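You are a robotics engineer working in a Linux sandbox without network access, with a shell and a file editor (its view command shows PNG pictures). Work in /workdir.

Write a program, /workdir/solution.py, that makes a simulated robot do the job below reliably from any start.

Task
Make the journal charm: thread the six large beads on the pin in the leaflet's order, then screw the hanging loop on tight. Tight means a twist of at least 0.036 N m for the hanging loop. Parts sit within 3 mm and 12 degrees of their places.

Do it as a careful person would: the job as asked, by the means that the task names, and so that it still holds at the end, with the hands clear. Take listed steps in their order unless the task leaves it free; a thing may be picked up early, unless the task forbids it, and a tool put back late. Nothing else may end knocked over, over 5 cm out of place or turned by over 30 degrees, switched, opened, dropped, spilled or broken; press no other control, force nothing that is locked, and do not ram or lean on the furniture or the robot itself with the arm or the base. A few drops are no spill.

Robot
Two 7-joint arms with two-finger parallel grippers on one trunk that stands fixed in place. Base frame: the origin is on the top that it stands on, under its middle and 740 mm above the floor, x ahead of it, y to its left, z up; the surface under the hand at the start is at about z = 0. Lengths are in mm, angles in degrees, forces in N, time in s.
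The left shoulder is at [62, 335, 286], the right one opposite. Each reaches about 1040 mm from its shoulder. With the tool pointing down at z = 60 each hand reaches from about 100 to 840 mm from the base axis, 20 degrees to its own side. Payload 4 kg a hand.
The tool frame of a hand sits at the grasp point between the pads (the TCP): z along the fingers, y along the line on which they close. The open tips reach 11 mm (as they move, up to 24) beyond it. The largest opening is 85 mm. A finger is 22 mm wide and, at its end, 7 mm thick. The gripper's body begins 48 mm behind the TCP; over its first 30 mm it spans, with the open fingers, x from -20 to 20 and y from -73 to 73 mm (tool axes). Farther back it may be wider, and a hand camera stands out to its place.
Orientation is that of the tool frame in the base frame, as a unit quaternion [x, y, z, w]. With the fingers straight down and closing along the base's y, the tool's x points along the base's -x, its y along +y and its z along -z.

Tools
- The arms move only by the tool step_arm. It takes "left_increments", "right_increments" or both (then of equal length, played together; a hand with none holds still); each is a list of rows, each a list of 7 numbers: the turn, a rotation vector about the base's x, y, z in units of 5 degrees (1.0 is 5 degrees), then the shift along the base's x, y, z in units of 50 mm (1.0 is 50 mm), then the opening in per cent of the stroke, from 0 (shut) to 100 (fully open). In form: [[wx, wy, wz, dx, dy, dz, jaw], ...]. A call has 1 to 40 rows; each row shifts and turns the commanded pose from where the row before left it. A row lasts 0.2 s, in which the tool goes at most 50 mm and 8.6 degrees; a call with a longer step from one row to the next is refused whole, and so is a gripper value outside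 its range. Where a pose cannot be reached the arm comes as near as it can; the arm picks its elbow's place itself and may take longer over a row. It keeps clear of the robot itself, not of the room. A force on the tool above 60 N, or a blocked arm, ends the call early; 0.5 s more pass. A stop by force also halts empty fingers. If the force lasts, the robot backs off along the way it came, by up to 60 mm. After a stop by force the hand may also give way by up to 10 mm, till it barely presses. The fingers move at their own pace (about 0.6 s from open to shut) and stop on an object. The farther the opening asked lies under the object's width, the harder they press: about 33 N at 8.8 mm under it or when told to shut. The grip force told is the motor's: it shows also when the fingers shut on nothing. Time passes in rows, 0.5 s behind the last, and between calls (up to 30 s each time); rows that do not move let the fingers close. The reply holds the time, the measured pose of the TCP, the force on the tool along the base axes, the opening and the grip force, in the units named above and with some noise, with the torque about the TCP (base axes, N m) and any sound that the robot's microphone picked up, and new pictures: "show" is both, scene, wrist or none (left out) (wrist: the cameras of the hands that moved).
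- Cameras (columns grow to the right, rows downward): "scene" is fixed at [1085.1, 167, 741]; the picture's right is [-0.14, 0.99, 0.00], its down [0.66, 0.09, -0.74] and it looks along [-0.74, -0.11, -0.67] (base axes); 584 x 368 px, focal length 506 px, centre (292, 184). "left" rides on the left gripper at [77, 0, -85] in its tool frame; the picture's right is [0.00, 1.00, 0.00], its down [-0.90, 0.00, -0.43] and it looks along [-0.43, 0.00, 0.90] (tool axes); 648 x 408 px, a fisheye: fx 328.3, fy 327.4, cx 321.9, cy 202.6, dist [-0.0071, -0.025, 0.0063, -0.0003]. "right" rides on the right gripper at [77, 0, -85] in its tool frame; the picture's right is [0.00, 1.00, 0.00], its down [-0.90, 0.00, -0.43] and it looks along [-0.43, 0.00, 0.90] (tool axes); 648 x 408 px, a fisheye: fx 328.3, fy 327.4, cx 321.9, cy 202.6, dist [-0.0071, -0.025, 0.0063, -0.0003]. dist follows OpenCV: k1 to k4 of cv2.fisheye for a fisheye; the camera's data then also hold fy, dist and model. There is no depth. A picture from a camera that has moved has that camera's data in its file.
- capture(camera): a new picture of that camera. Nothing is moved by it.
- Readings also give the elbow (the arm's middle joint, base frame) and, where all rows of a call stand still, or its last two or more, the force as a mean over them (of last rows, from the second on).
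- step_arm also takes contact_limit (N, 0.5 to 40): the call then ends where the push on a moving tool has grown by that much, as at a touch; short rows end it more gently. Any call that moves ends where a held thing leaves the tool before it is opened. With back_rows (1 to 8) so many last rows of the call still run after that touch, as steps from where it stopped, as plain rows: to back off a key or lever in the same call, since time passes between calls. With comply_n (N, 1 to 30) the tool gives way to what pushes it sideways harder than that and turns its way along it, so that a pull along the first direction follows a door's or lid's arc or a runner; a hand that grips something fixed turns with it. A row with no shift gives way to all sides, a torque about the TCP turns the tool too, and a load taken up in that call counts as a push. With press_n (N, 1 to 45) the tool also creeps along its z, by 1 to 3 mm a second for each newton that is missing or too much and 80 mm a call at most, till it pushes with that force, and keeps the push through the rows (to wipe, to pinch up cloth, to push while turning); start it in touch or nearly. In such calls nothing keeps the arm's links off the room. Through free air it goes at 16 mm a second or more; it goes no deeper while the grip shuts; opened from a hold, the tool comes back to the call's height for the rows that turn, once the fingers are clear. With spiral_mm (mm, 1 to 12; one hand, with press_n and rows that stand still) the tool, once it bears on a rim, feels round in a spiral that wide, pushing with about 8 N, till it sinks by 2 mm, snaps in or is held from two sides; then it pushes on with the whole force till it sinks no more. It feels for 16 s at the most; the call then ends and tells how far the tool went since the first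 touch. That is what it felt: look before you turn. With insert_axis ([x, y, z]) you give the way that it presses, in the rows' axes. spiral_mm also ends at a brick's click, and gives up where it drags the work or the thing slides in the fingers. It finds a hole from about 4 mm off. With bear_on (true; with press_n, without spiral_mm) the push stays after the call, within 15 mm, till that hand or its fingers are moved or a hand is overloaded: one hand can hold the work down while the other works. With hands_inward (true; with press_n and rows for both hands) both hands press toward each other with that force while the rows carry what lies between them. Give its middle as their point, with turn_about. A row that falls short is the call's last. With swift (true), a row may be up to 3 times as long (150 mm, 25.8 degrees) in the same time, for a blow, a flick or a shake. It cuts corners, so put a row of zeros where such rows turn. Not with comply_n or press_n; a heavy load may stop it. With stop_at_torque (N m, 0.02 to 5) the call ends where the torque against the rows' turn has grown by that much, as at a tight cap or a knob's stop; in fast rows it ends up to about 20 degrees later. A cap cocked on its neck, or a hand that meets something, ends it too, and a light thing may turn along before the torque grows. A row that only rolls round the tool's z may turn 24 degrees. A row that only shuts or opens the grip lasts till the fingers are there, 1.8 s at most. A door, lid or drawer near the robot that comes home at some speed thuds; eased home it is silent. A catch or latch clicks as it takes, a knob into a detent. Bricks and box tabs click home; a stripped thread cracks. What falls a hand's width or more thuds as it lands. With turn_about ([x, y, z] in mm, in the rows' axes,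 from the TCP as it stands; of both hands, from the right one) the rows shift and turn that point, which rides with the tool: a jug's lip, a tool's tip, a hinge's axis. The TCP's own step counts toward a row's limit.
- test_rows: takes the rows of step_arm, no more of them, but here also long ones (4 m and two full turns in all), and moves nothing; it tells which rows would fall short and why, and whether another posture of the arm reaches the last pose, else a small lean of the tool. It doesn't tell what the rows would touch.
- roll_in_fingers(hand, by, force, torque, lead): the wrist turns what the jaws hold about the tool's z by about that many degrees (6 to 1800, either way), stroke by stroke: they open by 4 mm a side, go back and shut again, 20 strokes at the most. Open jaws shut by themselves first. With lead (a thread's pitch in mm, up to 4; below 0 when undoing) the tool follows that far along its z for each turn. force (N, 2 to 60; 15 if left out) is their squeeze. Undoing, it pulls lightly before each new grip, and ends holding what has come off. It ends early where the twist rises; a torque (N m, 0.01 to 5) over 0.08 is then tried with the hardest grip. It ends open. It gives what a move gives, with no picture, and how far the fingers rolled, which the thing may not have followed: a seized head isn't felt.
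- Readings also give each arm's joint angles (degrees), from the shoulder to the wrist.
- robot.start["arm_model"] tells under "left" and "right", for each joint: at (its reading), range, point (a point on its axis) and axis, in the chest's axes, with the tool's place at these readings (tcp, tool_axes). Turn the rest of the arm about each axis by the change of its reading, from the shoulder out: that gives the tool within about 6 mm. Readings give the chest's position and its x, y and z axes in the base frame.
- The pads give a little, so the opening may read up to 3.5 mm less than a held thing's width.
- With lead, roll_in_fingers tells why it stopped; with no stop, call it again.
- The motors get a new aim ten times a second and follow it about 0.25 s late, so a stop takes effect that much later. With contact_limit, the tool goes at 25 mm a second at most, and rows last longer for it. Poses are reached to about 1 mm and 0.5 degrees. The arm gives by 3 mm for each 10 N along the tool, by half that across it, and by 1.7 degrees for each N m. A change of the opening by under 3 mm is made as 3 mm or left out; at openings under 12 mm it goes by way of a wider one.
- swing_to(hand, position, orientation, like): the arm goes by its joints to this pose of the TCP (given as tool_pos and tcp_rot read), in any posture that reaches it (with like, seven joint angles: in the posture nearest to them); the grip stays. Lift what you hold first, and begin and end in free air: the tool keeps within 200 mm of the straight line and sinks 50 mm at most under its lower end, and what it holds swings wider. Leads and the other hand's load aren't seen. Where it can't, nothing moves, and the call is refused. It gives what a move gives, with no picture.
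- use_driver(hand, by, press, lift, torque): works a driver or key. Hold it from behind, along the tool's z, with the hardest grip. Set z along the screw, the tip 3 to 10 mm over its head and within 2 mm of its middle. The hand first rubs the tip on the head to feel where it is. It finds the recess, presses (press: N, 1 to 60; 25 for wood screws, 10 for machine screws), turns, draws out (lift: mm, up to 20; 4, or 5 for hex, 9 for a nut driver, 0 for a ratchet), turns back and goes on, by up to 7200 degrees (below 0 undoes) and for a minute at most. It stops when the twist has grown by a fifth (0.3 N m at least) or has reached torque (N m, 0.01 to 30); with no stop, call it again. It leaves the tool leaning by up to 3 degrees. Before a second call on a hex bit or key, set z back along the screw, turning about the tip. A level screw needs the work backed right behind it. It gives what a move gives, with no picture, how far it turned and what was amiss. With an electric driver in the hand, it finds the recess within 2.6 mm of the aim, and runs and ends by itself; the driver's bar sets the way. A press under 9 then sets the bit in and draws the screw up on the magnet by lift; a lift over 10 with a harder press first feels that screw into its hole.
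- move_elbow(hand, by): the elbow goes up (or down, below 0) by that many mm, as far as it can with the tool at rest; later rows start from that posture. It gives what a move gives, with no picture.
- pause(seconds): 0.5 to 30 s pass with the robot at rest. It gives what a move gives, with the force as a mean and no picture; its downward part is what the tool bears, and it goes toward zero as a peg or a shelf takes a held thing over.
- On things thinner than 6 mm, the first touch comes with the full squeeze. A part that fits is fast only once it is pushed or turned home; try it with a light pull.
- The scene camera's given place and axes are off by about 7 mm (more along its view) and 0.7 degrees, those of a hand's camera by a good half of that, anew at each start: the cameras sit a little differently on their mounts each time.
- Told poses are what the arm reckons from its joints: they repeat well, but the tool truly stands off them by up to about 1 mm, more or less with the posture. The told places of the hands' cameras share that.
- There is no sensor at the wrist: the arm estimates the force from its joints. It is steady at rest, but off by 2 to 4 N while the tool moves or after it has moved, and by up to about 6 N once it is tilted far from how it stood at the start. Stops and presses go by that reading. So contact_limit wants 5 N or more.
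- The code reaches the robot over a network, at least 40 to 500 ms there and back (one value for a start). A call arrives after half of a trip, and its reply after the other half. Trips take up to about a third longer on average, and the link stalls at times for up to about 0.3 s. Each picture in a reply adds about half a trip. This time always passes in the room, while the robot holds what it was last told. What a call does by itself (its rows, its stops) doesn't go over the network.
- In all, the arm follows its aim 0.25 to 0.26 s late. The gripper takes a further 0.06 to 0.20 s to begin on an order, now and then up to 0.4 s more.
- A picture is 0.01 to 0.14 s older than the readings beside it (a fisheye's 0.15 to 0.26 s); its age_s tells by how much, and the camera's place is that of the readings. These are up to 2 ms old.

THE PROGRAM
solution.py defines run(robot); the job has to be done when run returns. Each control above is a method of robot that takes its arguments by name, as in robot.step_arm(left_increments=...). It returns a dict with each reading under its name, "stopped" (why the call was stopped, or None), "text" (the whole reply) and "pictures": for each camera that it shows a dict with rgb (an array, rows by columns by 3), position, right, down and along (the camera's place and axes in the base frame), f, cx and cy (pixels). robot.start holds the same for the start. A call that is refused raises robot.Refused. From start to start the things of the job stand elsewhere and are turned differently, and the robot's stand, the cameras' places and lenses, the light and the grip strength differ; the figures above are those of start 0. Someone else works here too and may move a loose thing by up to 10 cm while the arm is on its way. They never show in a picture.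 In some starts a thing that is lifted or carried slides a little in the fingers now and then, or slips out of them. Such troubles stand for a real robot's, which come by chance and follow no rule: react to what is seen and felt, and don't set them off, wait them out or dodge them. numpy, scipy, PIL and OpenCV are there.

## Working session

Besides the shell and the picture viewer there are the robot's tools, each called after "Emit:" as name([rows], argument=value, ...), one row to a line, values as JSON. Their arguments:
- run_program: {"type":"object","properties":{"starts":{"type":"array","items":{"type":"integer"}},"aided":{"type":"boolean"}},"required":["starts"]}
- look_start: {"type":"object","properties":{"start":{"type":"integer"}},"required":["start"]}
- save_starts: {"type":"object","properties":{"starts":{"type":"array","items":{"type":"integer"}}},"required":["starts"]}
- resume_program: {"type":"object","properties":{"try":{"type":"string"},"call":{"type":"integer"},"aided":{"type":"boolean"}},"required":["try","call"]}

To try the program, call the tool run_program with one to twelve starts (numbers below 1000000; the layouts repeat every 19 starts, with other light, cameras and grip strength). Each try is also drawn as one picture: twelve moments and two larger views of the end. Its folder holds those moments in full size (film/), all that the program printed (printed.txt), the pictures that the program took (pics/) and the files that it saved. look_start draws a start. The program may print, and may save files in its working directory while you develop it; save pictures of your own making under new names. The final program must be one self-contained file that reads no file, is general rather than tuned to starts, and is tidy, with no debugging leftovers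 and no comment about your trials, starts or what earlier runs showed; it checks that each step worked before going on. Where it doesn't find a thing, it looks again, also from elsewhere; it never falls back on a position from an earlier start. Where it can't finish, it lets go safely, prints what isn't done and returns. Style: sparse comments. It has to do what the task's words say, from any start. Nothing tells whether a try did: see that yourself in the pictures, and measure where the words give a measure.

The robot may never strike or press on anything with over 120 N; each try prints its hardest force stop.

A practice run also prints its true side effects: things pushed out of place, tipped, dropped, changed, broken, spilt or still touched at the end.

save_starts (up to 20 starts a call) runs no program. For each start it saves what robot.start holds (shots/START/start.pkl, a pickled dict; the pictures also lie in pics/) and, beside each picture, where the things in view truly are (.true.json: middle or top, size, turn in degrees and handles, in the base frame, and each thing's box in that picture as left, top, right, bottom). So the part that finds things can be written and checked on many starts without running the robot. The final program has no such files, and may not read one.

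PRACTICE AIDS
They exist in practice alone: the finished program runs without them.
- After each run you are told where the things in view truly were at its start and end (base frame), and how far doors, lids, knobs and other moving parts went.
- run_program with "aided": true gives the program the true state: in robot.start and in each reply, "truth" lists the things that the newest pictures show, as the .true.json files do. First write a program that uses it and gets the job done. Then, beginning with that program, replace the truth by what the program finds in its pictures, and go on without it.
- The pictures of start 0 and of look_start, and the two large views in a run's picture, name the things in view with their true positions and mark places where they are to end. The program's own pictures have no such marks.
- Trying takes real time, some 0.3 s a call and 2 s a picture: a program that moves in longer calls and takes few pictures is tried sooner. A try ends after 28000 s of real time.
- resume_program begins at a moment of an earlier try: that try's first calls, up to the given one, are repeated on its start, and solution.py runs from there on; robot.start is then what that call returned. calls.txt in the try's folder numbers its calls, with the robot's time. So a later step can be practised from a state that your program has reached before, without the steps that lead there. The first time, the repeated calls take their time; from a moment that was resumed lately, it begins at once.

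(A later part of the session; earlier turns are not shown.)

View /workdir/pics/m0.png

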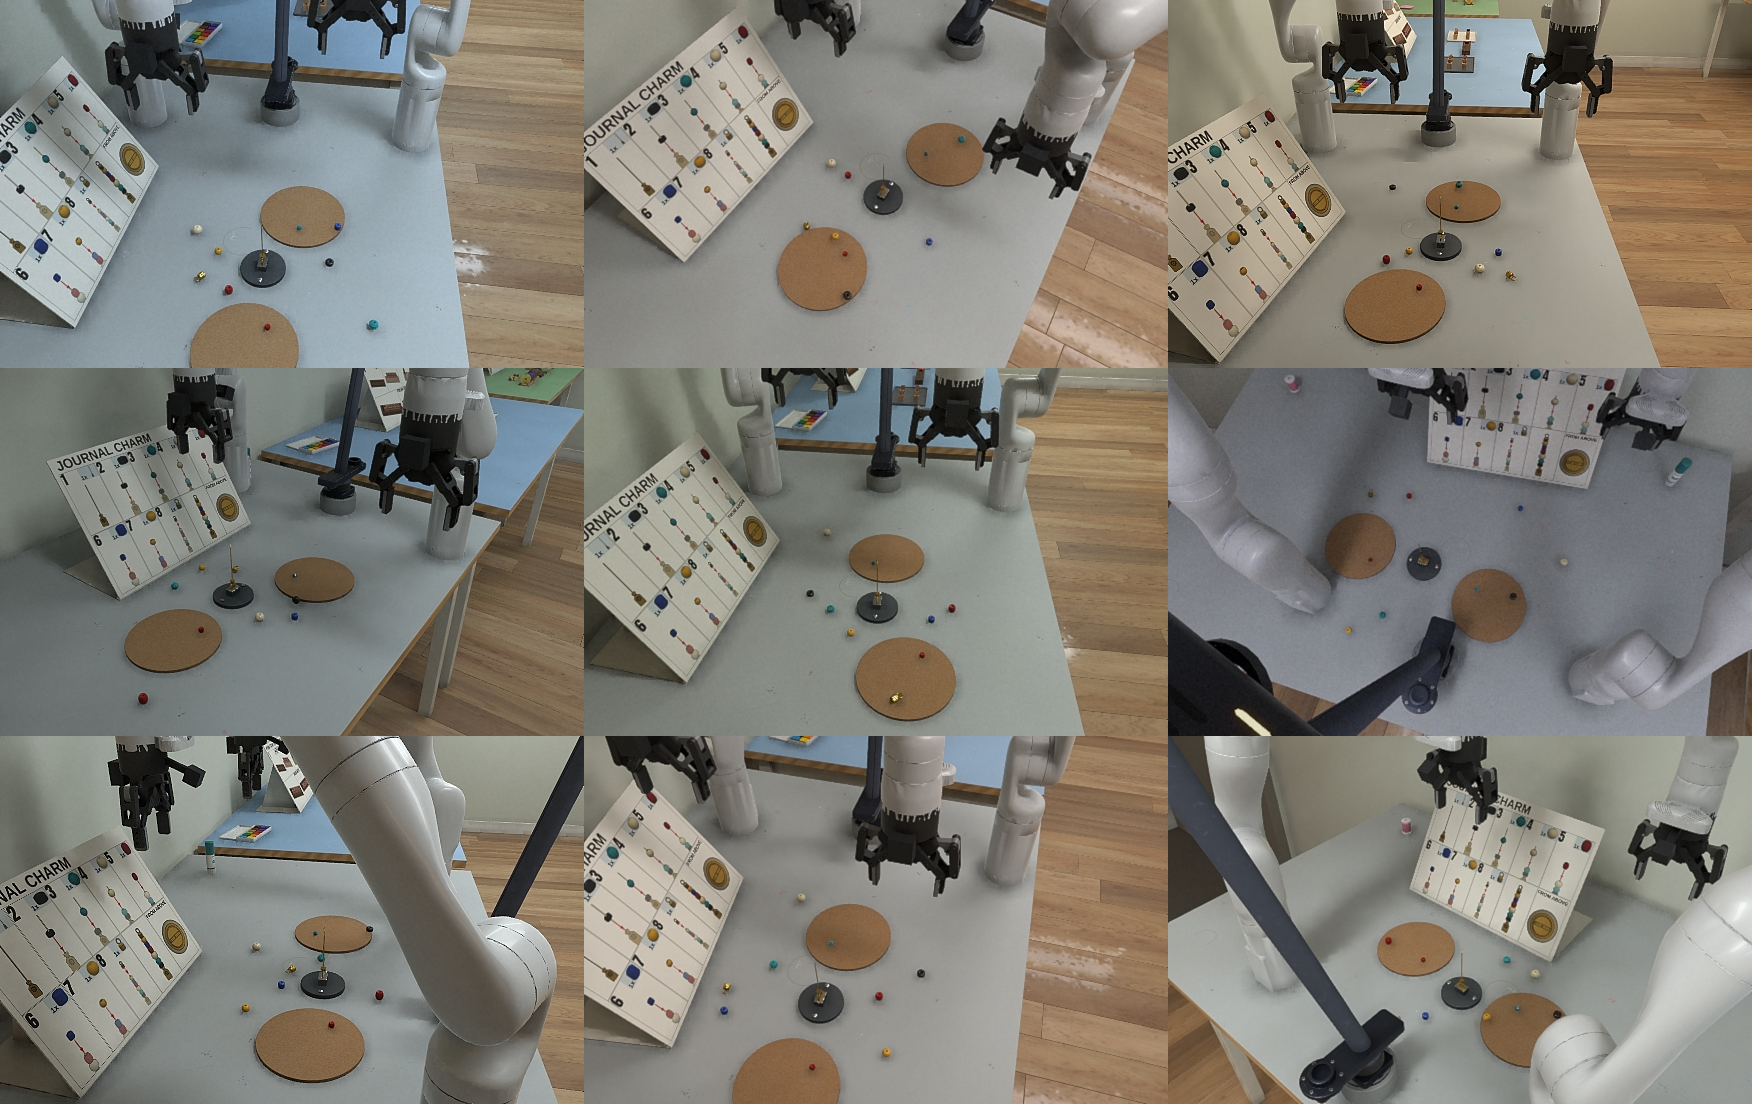

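View /workdir/pics/m1.png

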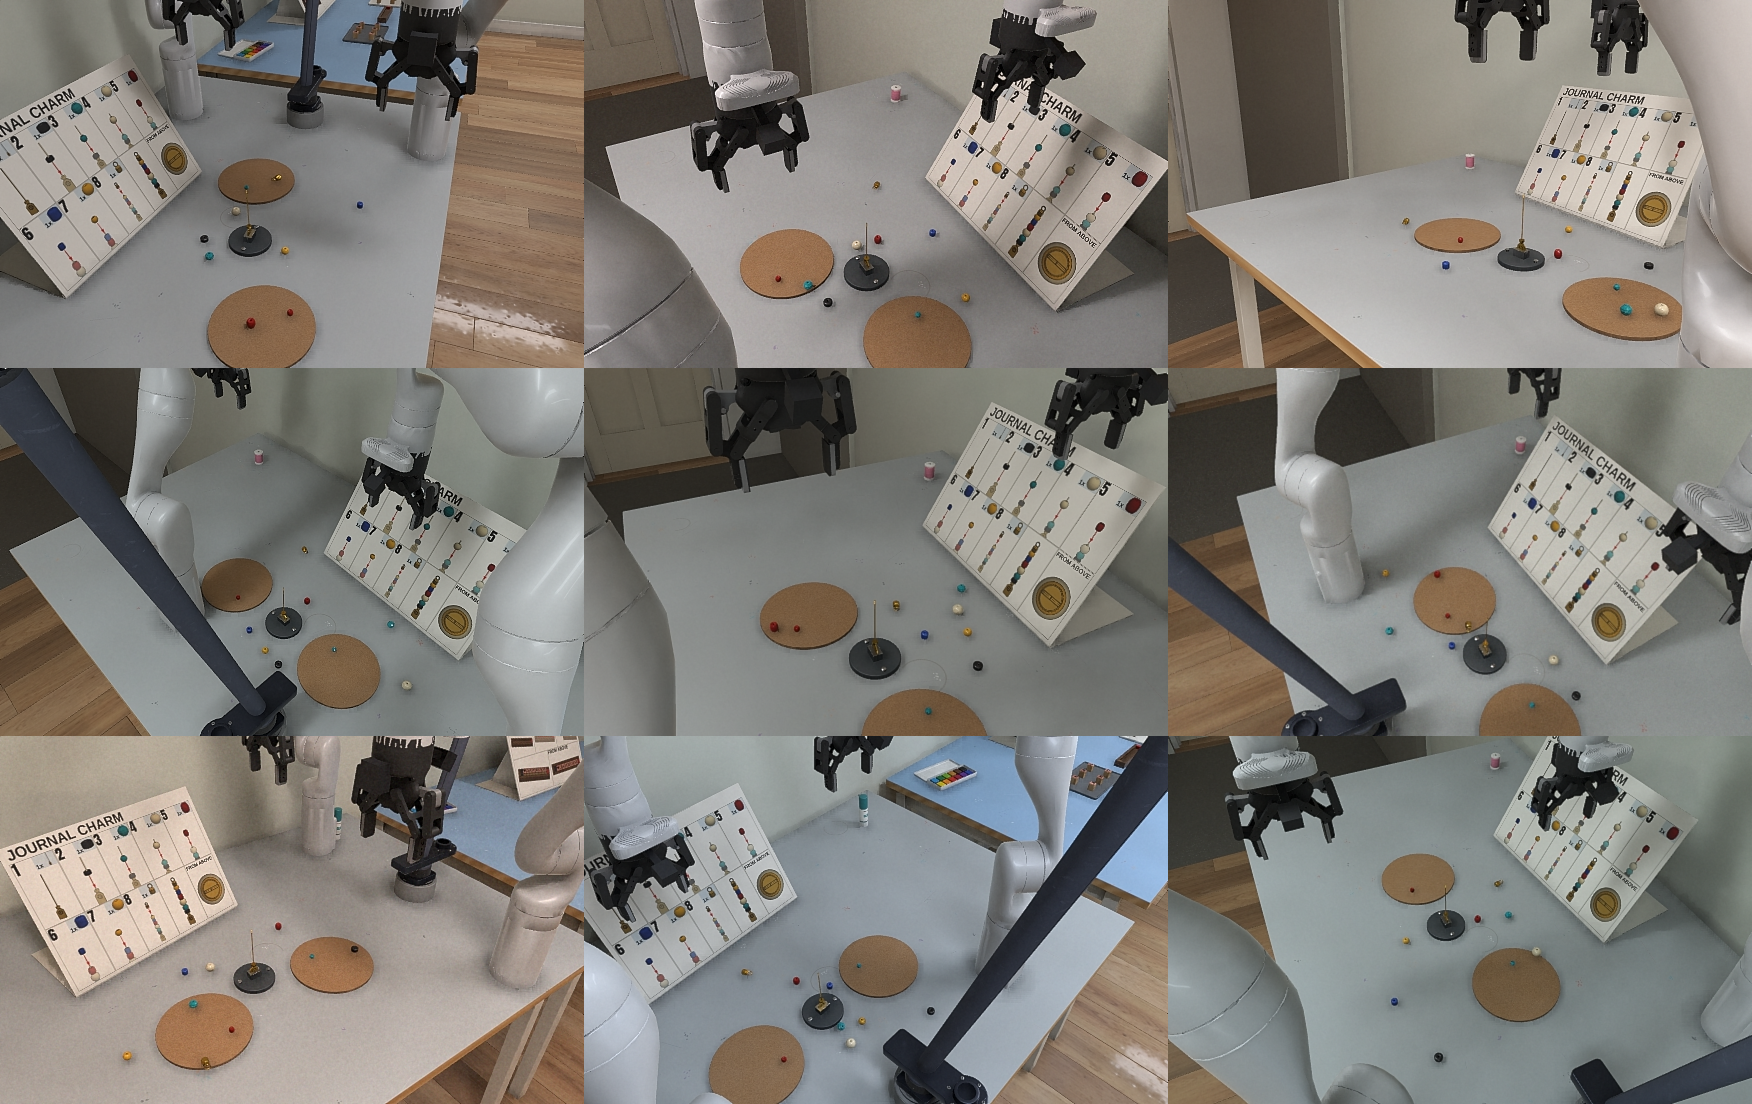

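```bash
cd /workdir; cat > lib0.py <<'E'
import numpy as np, cv2, pickle
from scipy.spatial.transform import Rotation as Rot
def unit(v):
    v=np.asarray(v,float); return v/np.linalg.norm(v)
def frame(z,x):
    z=unit(z); x=np.asarray(x,float); x=unit(x-z*(x@z)); return np.column_stack([x,np.cross(z,x),z])
def down(yaw=0,pitch=0):
    R=np.diag([-1.,1,-1])
    return Rot.from_euler('z',yaw,degrees=True).as_matrix()@R@Rot.from_euler('y',pitch,degrees=True).as_matrix()
class Bot:
    def __init__(s,robot):
        s.r=robot; s.last=dict(robot.start); s.jaw={h:min(100,s.last[h+'_gripper_width']/.85) for h in('left','right')}
        s.n=0
    def upd(s,o):
        s.last.update(o); return o
    def p(s,h): return np.array(s.last[h+'_tool_pos'],float)
    def R(s,h): return Rot.from_quat(s.last[h+'_tcp_rot']).as_matrix()
    def rows(s,h,p=None,R=None,jaw=None,step=45,n=None):
        p0,R0=s.p(h),s.R(h)
        d=np.zeros(3) if p is None else np.array(p,float)-p0
        w=np.zeros(3) if R is None else Rot.from_matrix(R@R0.T).as_rotvec(degrees=True)
        if jaw is not None: s.jaw[h]=jaw
        n=n or max(1,int(np.ceil(max(np.linalg.norm(d)/step,np.linalg.norm(w)/8))))
        return [list(w/n/5)+list(d/n/50)+[s.jaw[h]] for _ in range(n)]
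    def move(s,h,p=None,R=None,jaw=None,step=45,n=None,**k):
        rows=s.rows(h,p,R,jaw,step,n)
        o=s.upd(s.r.step_arm(**{h+'_increments':rows},**k))
        if o['stopped']: print('stopped',o['stopped'])
        return o
    def pic(s,c,name=None):
        o=s.r.capture(camera=c)
        P=o['pictures'][c]
        pickle.dump((P,{k:v for k,v in s.last.items() if k!='pictures'},o.get('truth')),open(f'p{s.n:03d}_{name or c}.pkl','wb')); s.n+=1
        return P
    def look(s,h,target,dirn,dist,xhint):
        # camera axis along dirn
        a=unit(dirn); dn=np.asarray(xhint,float); dn=unit(dn-a*(a@dn)); rt=np.cross(dn,a)
        C=np.column_stack([rt,dn,a]); Ct=np.column_stack([[0,1,0],[-.9025,0,-.4307],[-.4307,0,.9025]])
        R=C@Ct.T
        p=np.array(target)-a*dist-R@np.array([77,0,-85])
        return p,Rot.from_matrix(R).as_matrix()
E
cat > ex1.py <<'E'
def run(robot):
    b=Bot(robot)
    T={t['name']:t for t in robot.start['truth']}
    o=b.move('left',[400,350,300]); print(o['text'])
    h='right'
    # leaflet
    p,R=b.look(h,[458,-335,133],[0,-.8,-.6],300,[0,-.6,.8]); print(p)
    o=b.move(h,p,R); print(o['text']); P=b.pic(h,'leaflet'); 
    o=robot.capture(camera='scene'); print(o.keys()); print(o['text'])
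    b.move(h,[450,-50,250],down())
    for name in ['hanging loop','large black bead','large teal bead','large cream bead','large red bead','large blue bead','large yellow bead']:
        c=np.array(T[name]['centre'])
        b.move(h,[c[0],c[1],170],down())
        o=b.move(h,c+[25,0,25],down()); print(o['right_tool_pos'],c); b.pic(h,name.split()[-2])
        if name=='hanging loop':
            for yaw in (53,143,-37):
                b.move(h,c+[0,0,60],down(yaw)); o=b.move(h,c+[0,0,20],down(yaw)); b.pic(h,'loop%d'%yaw)
        b.move(h,[c[0],c[1],170],down())
    b.move(h,[500,45,170],down())
    b.move(h,[500,45,130],down()); b.pic(h,'pin')
    b.move(h,[520,45,125],down(0,30)); b.pic(h,'pin')
    b.move(h,[520,45,80],down(0,30)); b.pic(h,'pin')
    b.move(h,[520,45,200],down(0,0))
E
cat lib0.py ex1.py > solution.py
```

```text
(no output)
```

Emit:
run_program(starts=[0], aided=true)

```text
start 0: the program ran to its end; ended at 73 s after 50 calls; force stops 0; side effects: none; picture: runs/002_start0/film.png
truly, at the start (base frame, mm): large black bead middle [470.0, 165.0, 5.0], turned 42.0 degrees; large teal bead middle [593.0, 248.0, 7.0], turned -166.0 degrees; large cream bead middle [428.0, -99.0, 8.0], turned 104.0 degrees; large red bead middle [559.0, -5.0, 8.0], turned -151.0 degrees; large blue bead middle [383.0, 174.0, 12.0], turned 34.0 degrees; large yellow bead middle [473.0, -46.0, 6.0], turned -123.0 degrees; hanging loop middle [539.0, -65.0, 6.0], turned 53.0 degrees; leaflet middle [458.0, -335.0, 133.0], turned -180.0 degrees; charm pin middle [500.0, 45.0, 67.0], turned 180.0 degrees; small teal bead middle [396.0, 99.0, 11.0], turned -146.0 degrees; cork coaster middle [353.0, 101.0, 3.0], turned -146.0 degrees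; small red bead middle [625.0, 75.0, 11.0], turned 180.0 degrees; cork coaster middle [665.0, 45.0, 3.0], turned -180.0 degrees
truly, at the end (base frame, mm): large black bead middle [470.0, 165.0, 5.0], turned 42.0 degrees; large teal bead middle [593.0, 248.0, 7.0], turned -166.0 degrees; large cream bead middle [428.0, -99.0, 8.0], turned 104.0 degrees; large red bead middle [559.0, -5.0, 8.0], turned -151.0 degrees; large blue bead middle [383.0, 174.0, 12.0], turned 34.0 degrees; large yellow bead middle [473.0, -46.0, 6.0], turned -123.0 degrees; hanging loop middle [539.0, -65.0, 6.0], turned 53.0 degrees; charm pin middle [500.0, 45.0, 67.0], turned 180.0 degrees; small red bead middle [625.0, 75.0, 11.0], turned 180.0 degrees; small teal bead middle [396.0, 99.0, 11.0], turned -146.0 degrees; cork coaster middle [665.0, 45.0, 3.0], turned -180.0 degrees; cork coaster middle [353.0, 101.0, 3.0], turned -146.0 degrees; leaflet middle [458.0, -385.0, 133.0], turned -179.0 degrees
time: 3.1
left_tool_pos: [399.5, 350.5, 300.7]
left_tcp_rot: [-0.001, 1.0, -0.002, -0.001]
left_force: [0.2, -1.7, 0.6]
left_torque: [0.46, -0.17, 0.09]
left_gripper_width: 85.1
left_grip_force: 0.1
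left_joint angles: [-46.0, 9.7, -48.8, 100.7, 7.4, 73.0, 175.3]
left_elbow: [99.9, 383.1, 701.1]
right_tool_pos: [445.7, -113.7, 308.1]
right_tcp_rot: [-0.002, 1.0, 0.0, 0.001]
right_force: [0.0, -0.2, 0.1]
right_torque: [0.04, -0.02, 0.0]
right_gripper_width: 85.1
right_grip_force: 0.0
right_joint angles: [5.8, 22.3, -34.7, 82.7, 12.8, 78.9, 139.2]
right_elbow: [216.0, -321.0, 677.0]
left joints allow a turn about the tool's z of: [0.0, -360.0]
chest position: [-0.1, -0.1, 285.8]
chest axes: [[1.0, 0.0, 0.0], [0.0, 1.0, 0.0], [0.0, 0.0, 1.0]]
[ 458.      -202.63092  273.38056]
time: 6.3
left_tool_pos: [399.6, 350.2, 299.8]
left_tcp_rot: [-0.001, 1.0, -0.001, 0.0]
left_force: [0.1, -1.8, 1.0]
left_torque: [0.5, -0.18, 0.12]
left_gripper_width: 85.1
left_grip_force: 0.1
left_joint angles: [-45.8, 9.6, -48.7, 100.9, 7.5, 72.8, 175.2]
left_elbow: [99.9, 381.8, 701.0]
right_tool_pos: [457.9, -202.3, 273.2]
right_tcp_rot: [0.688, 0.687, -0.167, 0.167]
right_force: [-0.5, 0.4, -1.7]
right_torque: [-0.26, 0.24, 0.09]
right_gripper_width: 85.1
right_grip_force: 0.1
right_joint angles: [27.1, 27.1, -10.6, 84.4, 26.3, 87.0, 46.9]
right_elbow: [232.2, -248.1, 661.0]
right joints allow a turn about the tool's z of: [300.0, -160.0]
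chest position: [-0.1, -0.1, 285.8]
chest axes: [[1.0, 0.0, 0.0], [0.0, 1.0, 0.0], [0.0, 0.0, 1.0]]
dict_keys(['stopped', 'text', 'taken', 'truth', 'pictures'])
taken
[563.2, -64.5, 31.8] [539. -65.   6.]
stopped stopped in row 5 (right hand): the arm was blocked (upper arm on something outside); the commanded pose is now the measured one
stopped stopped in row 1 (right hand): the arm was blocked (upper arm on something outside); the commanded pose is now the measured one
[495.3, 164.5, 30.3] [470. 165.   5.]
[532.5, 205.4, 160.8] [593. 248.   7.]
[457.5, -97.7, 40.1] [428. -99.   8.]
[583.8, -4.3, 33.1] [559.  -5.   8.]
[407.8, 173.6, 37.2] [383. 174.  12.]
[498.6, -45.4, 31.8] [473. -46.   6.]
```

View /workdir/runs/002_start0/film.png

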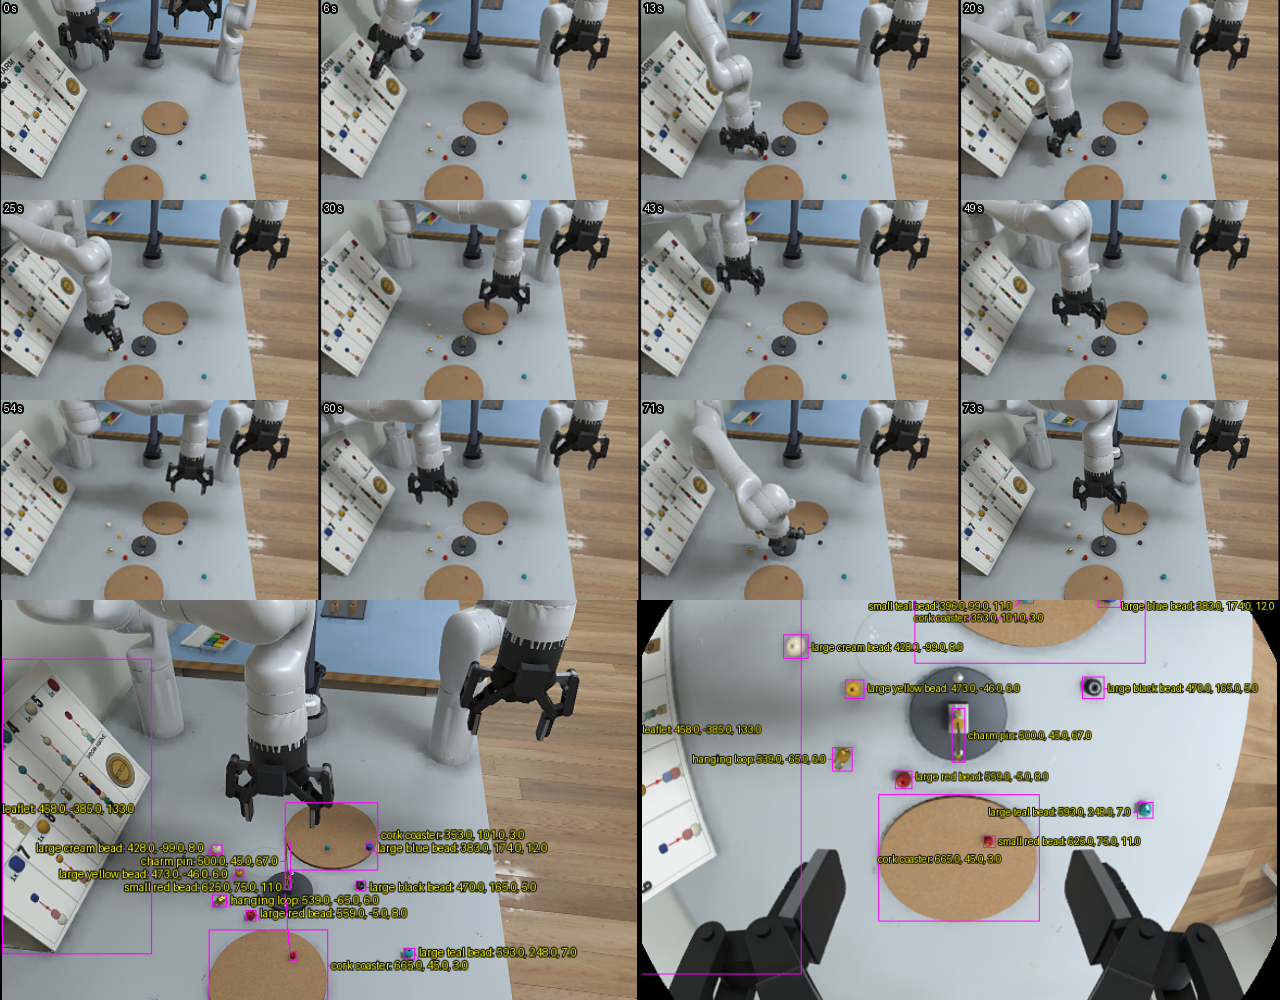

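```bash
cd /workdir; ls -R runs/002_start0 | head -120; cat runs/002_start0/calls.txt | cut -c1-250
```

```text
runs/002_start0:
calls.txt
film
film.png
p000_leaflet.pkl
p001_hanging.pkl
p002_loop53.pkl
p003_loop143.pkl
p004_loop-37.pkl
p005_black.pkl
p006_teal.pkl
p007_cream.pkl
p008_red.pkl
p009_blue.pkl
p010_yellow.pkl
p011_pin.pkl
p012_pin.pkl
p013_pin.pkl
pics
printed.txt
solution.py

runs/002_start0/film:
00_0s.png
01_6s.png
02_13s.png
03_20s.png
04_25s.png
05_30s.png
06_43s.png
07_49s.png
08_54s.png
09_60s.png
10_71s.png
11_73s.png

runs/002_start0/pics:
000_left.json
000_left.png
000_right.json
000_right.png
000_scene.json
000_scene.png
004_right.json
004_right.png
005_scene.json
005_scene.png
010_right.json
010_right.png
013_right.json
013_right.png
017_right.json
017_right.png
021_right.json
021_right.png
026_right.json
026_right.png
031_right.json
031_right.png
036_right.json
036_right.png
041_right.json
041_right.png
046_right.json
046_right.png
051_right.json
051_right.png
056_right.json
056_right.png
058_right.json
058_right.png
061_right.json
061_right.png
1 3.1 s step_arm
2 6.3 s step_arm
3 6.6 s capture
4 7.0 s capture
5 10.3 s step_arm
6 11.9 s step_arm
7 13.5 s step_arm
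8 13.8 s capture
9 16.2 s step_arm
10 17.1 s step_arm
11 17.5 s capture
12 19.5 s step_arm
13 20.8 s step_arm
14 21.1 s capture
15 24.9 s step_arm
16 25.9 s step_arm
17 26.1 s capture
18 28.2 s step_arm
19 30.4 s step_arm
20 32.0 s step_arm
21 32.3 s capture
22 34.0 s step_arm
23 35.8 s step_arm
24 37.3 s step_arm
25 37.6 s capture
26 38.8 s step_arm
27 42.7 s step_arm
28 44.4 s step_arm
29 44.7 s capture
30 47.0 s step_arm
31 48.6 s step_arm
32 50.2 s step_arm
33 50.5 s capture
34 52.2 s step_arm
35 54.2 s step_arm
36 55.6 s step_arm
37 55.9 s capture
38 57.7 s step_arm
39 59.8 s step_arm
40 62.2 s step_arm
41 62.5 s capture
42 64.3 s step_arm
43 65.7 s step_arm
44 66.9 s step_arm
45 67.2 s capture
46 69.3 s step_arm
47 69.6 s capture
48 70.9 s step_arm
49 71.2 s capture
50 73.0 s step_arm
```

```bash
cd /workdir; cat > mont.py <<'E'
import sys,cv2,numpy as np
def mont(ims,out,cols=2,scale=1):
    ims=[cv2.imread(i) if isinstance(i,str) else i for i in ims]
    H=max(i.shape[0] for i in ims);W=max(i.shape[1] for i in ims)
    ims=[cv2.copyMakeBorder(i,0,H-i.shape[0],0,W-i.shape[1],cv2.BORDER_CONSTANT) for i in ims]
    while len(ims)%cols: ims.append(ims[0]*0)
    m=np.vstack([np.hstack(ims[i:i+cols]) for i in range(0,len(ims),cols)])
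    if scale!=1: m=cv2.resize(m,None,fx=scale,fy=scale,interpolation=cv2.INTER_CUBIC if scale>1 else cv2.INTER_AREA)
    cv2.imwrite(out,m)
if __name__=='__main__':
    mont(sys.argv[4:],sys.argv[1],int(sys.argv[2]),float(sys.argv[3]))
E
cd runs/002_start0; python3 ../../mont.py ../../pics/a.png 2 1 film/01* film/02* film/03* film/04*; python3 ../../mont.py ../../pics/b.png 1 2 pics/004_right.png;  python3 ../../mont.py ../../pics/c.png 2 1.3 pics/01[037]_right.png pics/021_right.png;  python3 ../../mont.py ../../pics/d.png 2 1.3 pics/05[68]_right.png pics/061_right.png pics/026_right.png
```

```text
(no output)
```

View /workdir/pics/a.png

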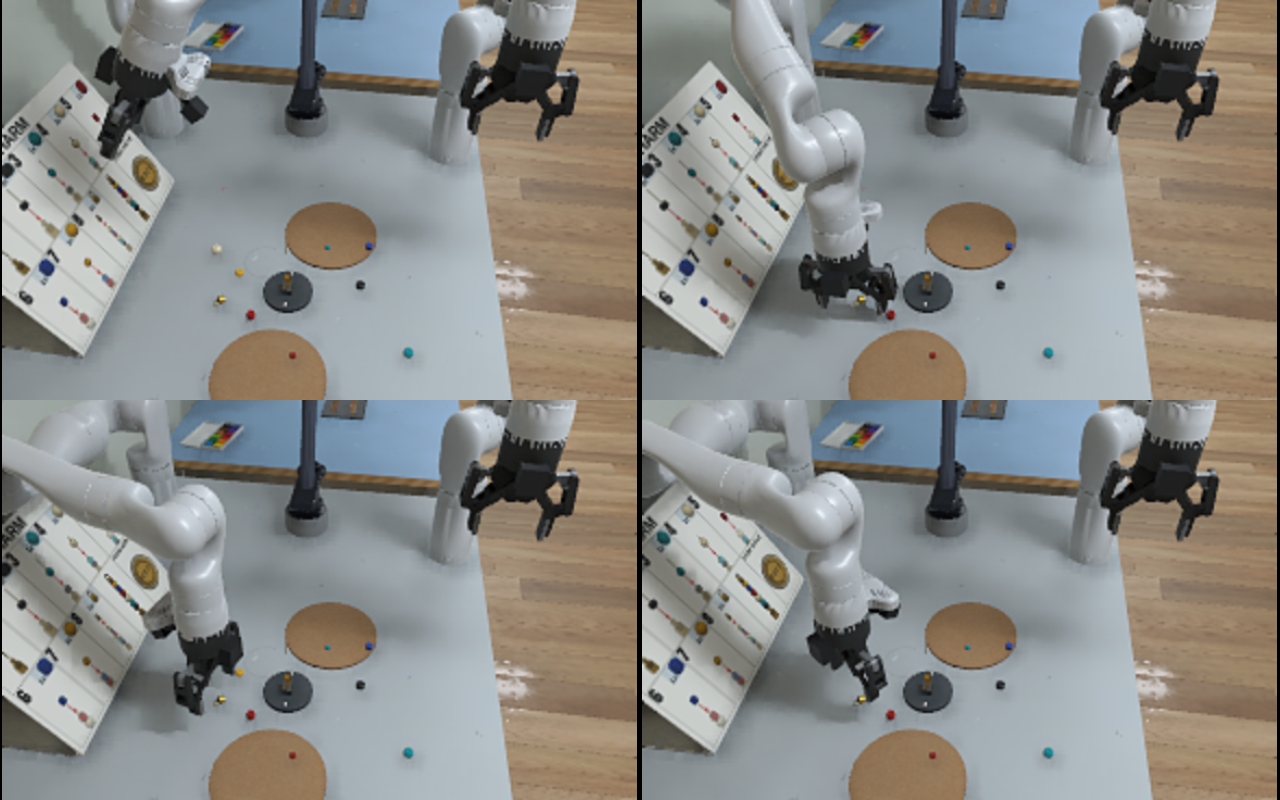

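View /workdir/pics/b.png

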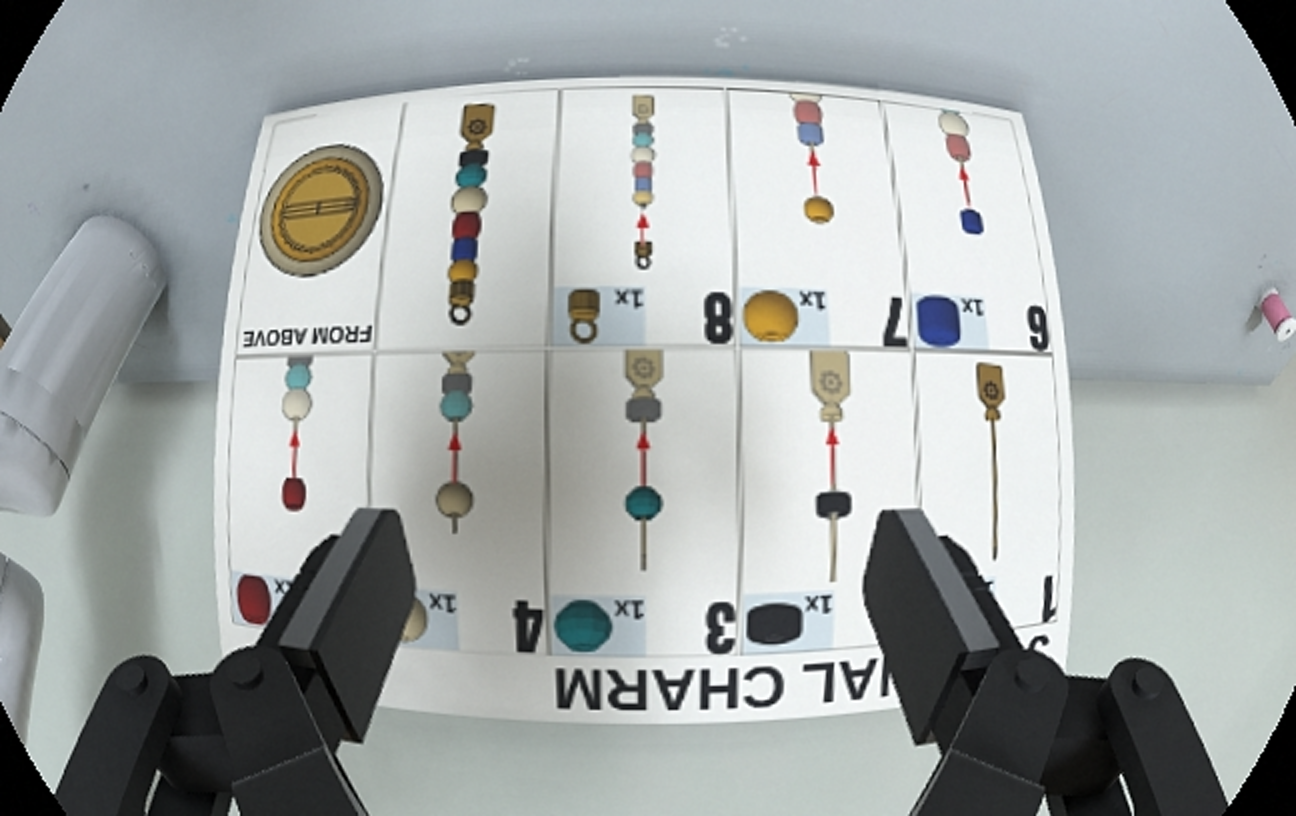

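View /workdir/pics/c.png

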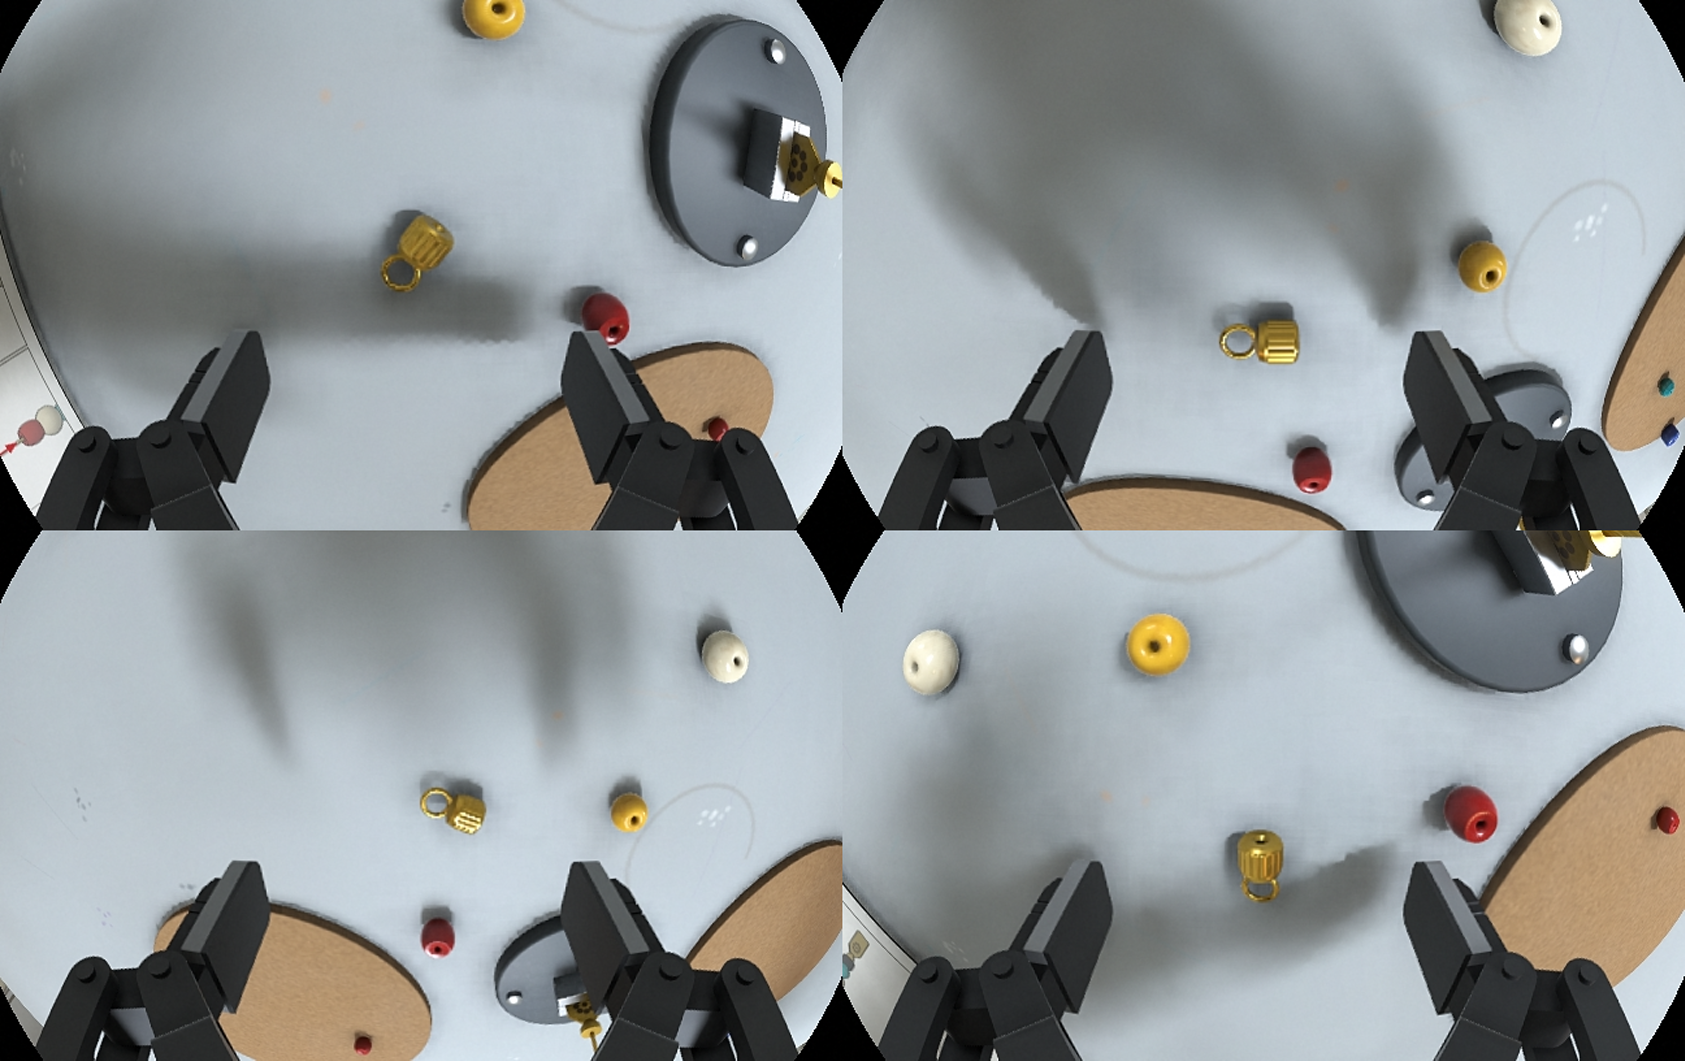

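View /workdir/pics/d.png

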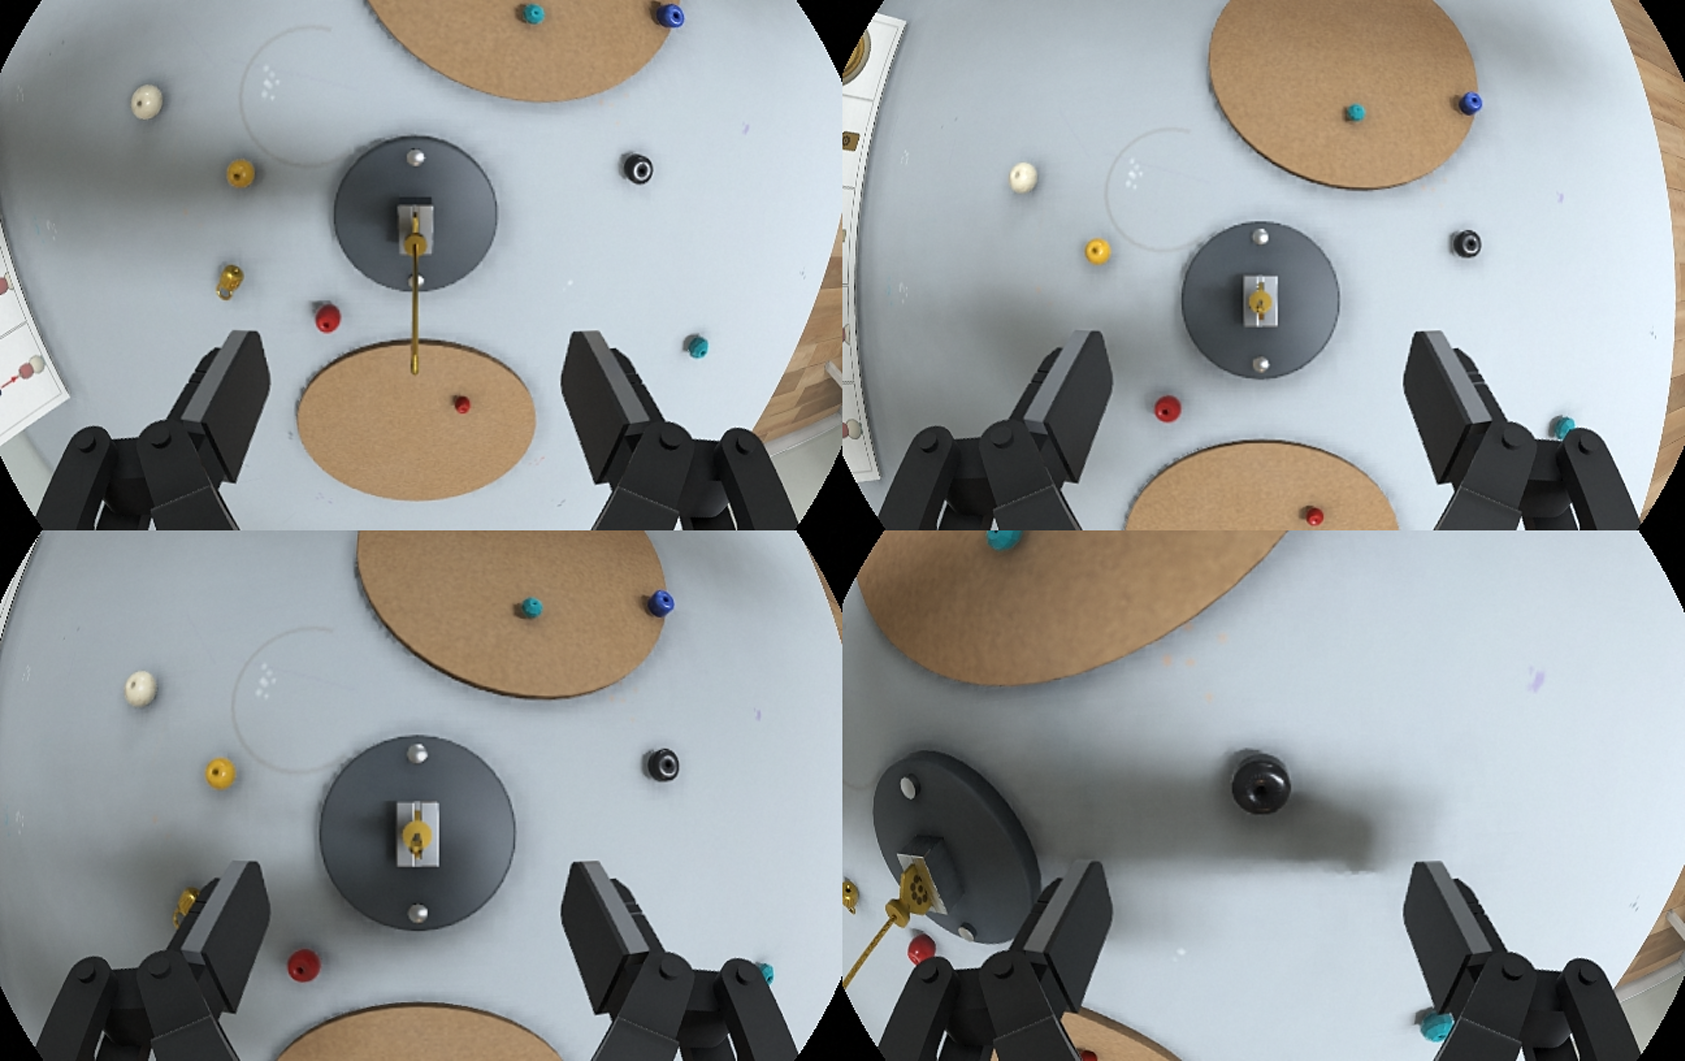

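```bash
cd /workdir; cat > kin0.py <<'E'
def rodr(axis,ang):
    x,y,z=axis; K=np.array([[0,-z,y],[z,0,-x],[-y,x,0]])
    return np.eye(3)+np.sin(ang)*K+(1-np.cos(ang))*(K@K)
class Kin:
    def __init__(s,m,chest):
        s.at=np.array(m['at']); s.pt=np.array(m['point'])+chest; s.ax=np.array([unit(a) for a in m['axis']])
        s.tcp=np.array(m['tcp'])+chest; s.R0=Rot.from_matrix(np.array(m['tool_axes']).T).as_matrix(); s.rng=np.array(m['range'])
    def fk(s,q):
        R=np.eye(3); t=np.zeros(3); P=[];A=[]
        for i in range(7):
            P.append(R@s.pt[i]+t); A.append(R@s.ax[i])
            Ri=rodr(s.ax[i],np.radians(q[i]-s.at[i])); t=t+R@(s.pt[i]-Ri@s.pt[i]); R=R@Ri
        return R@s.tcp+t,R@s.R0,np.array(P),np.array(A)
E
python3 - <<'E'
import pickle,numpy as np
exec(open('lib0.py').read()); exec(open('kin0.py').read())
np.set_printoptions(precision=2,suppress=True,linewidth=150)
for st in (0,5,12):
  d=pickle.load(open(f'shots/{st}/start.pkl','rb'))
  for h in ('left','right'):
    k=Kin(d['arm_model'][h],np.array(d['chest position']))
    p,R,P,A=k.fk(np.zeros(7)); print(st,h,k.at,p); print(np.hstack([P,A])); print(R)
E
python3 - <<'E'
import pickle,glob
for f in sorted(glob.glob('/workdir/runs/002_start0/p0*.pkl')):
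    P,l,t=pickle.load(open(f,'rb')); print(f[-16:],l['right_tool_pos'],l['right_joint angles'],l['right_elbow'],[x['centre'] for x in t if x['name']=='leaflet'])
E
```

```text
0 left [ 21.86   0.99  -8.2   93.96   0.01  85.02 149.87] [  60.    328.64 1330.35]
[[  59.9   329.9   157.5     0.      0.     -1.  ]
 [  59.89  335.29  285.8    -0.      1.      0.  ]
 [  59.97  341.62  496.23    0.     -0.      1.  ]
 [  59.95  335.31  706.55   -0.      1.     -0.  ]
 [  59.91  328.9   914.98   -0.     -0.      1.  ]
 [  59.9   328.72 1020.85   -0.      1.     -0.  ]
 [  59.94  328.57 1188.35   -0.      0.      1.  ]]
[[-1.  0. -0.]
 [-0. -1.  0.]
 [-0.  0.  1.]]
0 right [  5.78  22.3  -34.72  82.69  12.81  78.89 139.23] [  59.9  -328.76 1330.38]
[[  59.9  -330.1   157.5     0.      0.      1.  ]
 [  59.86 -335.42  285.8     0.      1.      0.  ]
 [  59.87 -341.9   496.24    0.      0.     -1.  ]
 [  59.96 -335.49  706.62    0.      1.      0.  ]
 [  59.99 -329.17  915.01    0.      0.     -1.  ]
 [  60.   -328.99 1020.88    0.      1.      0.  ]
 [  59.96 -328.8  1188.28    0.      0.     -1.  ]]
[[-1.  0. -0.]
 [-0. -1. -0.]
 [-0. -0.  1.]]
5 left [ 15.24   8.89 -24.51  86.56   3.69  85.35 140.27] [  59.96  328.63 1330.37]
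[[  60.    330.    157.5     0.      0.     -1.  ]
 [  59.98  335.39  285.8     0.      1.      0.  ]
 [  60.03  341.77  496.24    0.      0.      1.  ]
 [  60.06  335.35  706.55    0.      1.      0.  ]
 [  59.97  329.03  914.95    0.      0.      1.  ]
 [  59.99  328.85 1020.87    0.      1.     -0.  ]
 [  59.94  328.65 1188.37    0.     -0.      1.  ]]
[[-1. -0.  0.]
 [ 0. -1. -0.]
 [ 0. -0.  1.]]
5 right [-29.91  32.58 -65.75  89.62  30.2   77.49 140.87] [  59.9  -328.67 1330.42]
[[  60.   -330.    157.5     0.      0.      1.  ]
 [  60.   -335.42  285.8     0.      1.      0.  ]
 [  59.97 -341.79  496.19    0.     -0.     -1.  ]
 [  59.99 -335.46  706.59    0.      1.      0.  ]
 [  59.98 -329.06  915.03    0.     -0.     -1.  ]
 [  59.94 -328.83 1020.92    0.      1.     -0.  ]
 [  59.91 -328.66 1188.32    0.     -0.     -1.  ]]
[[-1. -0. -0.]
 [ 0. -1.  0.]
 [-0.  0.  1.]]
12 left [ -16.86   24.58   28.85   78.6   -11.73   79.76 -134.5 ] [  60.29  328.81 1330.36]
[[  60.2   330.1   157.4     0.      0.     -1.  ]
 [  60.15  335.44  285.7     0.      1.      0.  ]
 [  60.25  341.81  496.11    0.      0.      1.  ]
 [  60.23  335.52  706.53    0.      1.     -0.  ]
 [  60.25  329.13  915.02    0.     -0.      1.  ]
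 [  60.27  328.99 1020.86    0.      1.     -0.  ]
 [  60.26  328.82 1188.36    0.      0.      1.  ]]
[[-1. -0.  0.]
 [ 0. -1.  0.]
 [ 0.  0.  1.]]
12 right [ 48.23  23.62  -0.5   77.12   0.18  79.25 131.3 ] [  60.15 -328.49 1330.43]
[[  60.2  -329.9   157.4     0.      0.      1.  ]
 [  60.18 -335.28  285.7    -0.      1.      0.  ]
 [  60.14 -341.67  496.11    0.      0.     -1.  ]
 [  60.17 -335.31  706.53    0.      1.      0.  ]
 [  60.16 -328.94  914.95    0.     -0.     -1.  ]
 [  60.21 -328.7  1020.93    0.      1.     -0.  ]
 [  60.16 -328.54 1188.33    0.      0.     -1.  ]]
[[-1. -0. -0.]
 [ 0. -1. -0.]
 [-0. -0.  1.]]
p000_leaflet.pkl [457.9, -202.3, 273.2] [27.1, 27.1, -10.6, 84.4, 26.3, 87.0, 46.9] [232.2, -248.1, 661.0] [[458.0, -335.0, 133.0]]
p001_hanging.pkl [563.2, -64.5, 31.8] [11.9, 56.1, -30.2, 78.2, 30.6, 53.8, 130.9] [401.1, -265.0, 522.8] [[458.0, -335.0, 133.0]]
/p002_loop53.pkl [539.9, -64.7, 25.7] [6.0, 59.4, -44.1, 82.7, 45.8, 57.0, 171.4] [419.1, -299.1, 503.9] [[458.0, -335.0, 133.0]]
p003_loop143.pkl [549.3, -64.9, 59.3] [-4.1, 81.6, -90.6, 82.5, 84.5, 91.4, 175.6] [473.2, -372.0, 353.0] [[458.0, -354.0, 133.0]]
p004_loop-37.pkl [538.8, -65.2, 26.0] [-4.1, 80.7, -83.1, 83.0, 80.3, 84.5, 65.1] [472.0, -370.7, 359.9] [[458.0, -354.0, 133.0]]
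0/p005_black.pkl [495.3, 164.5, 30.3] [28.1, 83.6, -83.5, 50.7, 80.8, 89.1, 102.0] [433.8, -143.1, 338.8] []
t0/p006_teal.pkl [532.5, 205.4, 160.8] [48.8, 76.4, -79.9, 1.2, 79.7, 103.0, 129.9] [336.0, -30.0, 391.1] []
0/p007_cream.pkl [457.5, -97.7, 40.1] [-9.4, 82.4, -90.7, 102.1, 83.2, 89.5, 87.6] [469.2, -410.0, 347.9] [[458.0, -385.0, 133.0]]
rt0/p008_red.pkl [583.8, -4.3, 33.1] [5.7, 84.8, -88.9, 64.8, 85.2, 91.1, 109.4] [478.1, -300.0, 330.1] [[458.0, -385.0, 133.0]]
t0/p009_blue.pkl [407.8, 173.6, 37.2] [28.5, 83.4, -87.0, 65.6, 82.4, 89.7, 86.3] [431.9, -140.9, 340.1] []
/p010_yellow.pkl [498.6, -45.4, 31.8] [-2.5, 84.6, -90.5, 88.7, 84.9, 90.4, 93.8] [477.0, -360.0, 332.0] [[458.0, -385.0, 133.0]]
rt0/p011_pin.pkl [500.1, 45.6, 130.4] [11.0, 76.1, -93.0, 70.2, 77.7, 97.2, 97.6] [462.1, -263.9, 393.2] [[458.0, -385.0, 133.0]]
rt0/p012_pin.pkl [520.0, 44.7, 124.5] [25.4, 81.2, -79.7, 16.0, 56.2, 117.1, 132.3] [438.9, -162.0, 355.9] [[458.0, -385.0, 133.0]]
rt0/p013_pin.pkl [519.9, 44.9, 80.3] [23.8, 84.4, -78.7, 19.6, 55.7, 112.9, 132.0] [447.1, -171.1, 332.9] [[458.0, -385.0, 133.0]]
```

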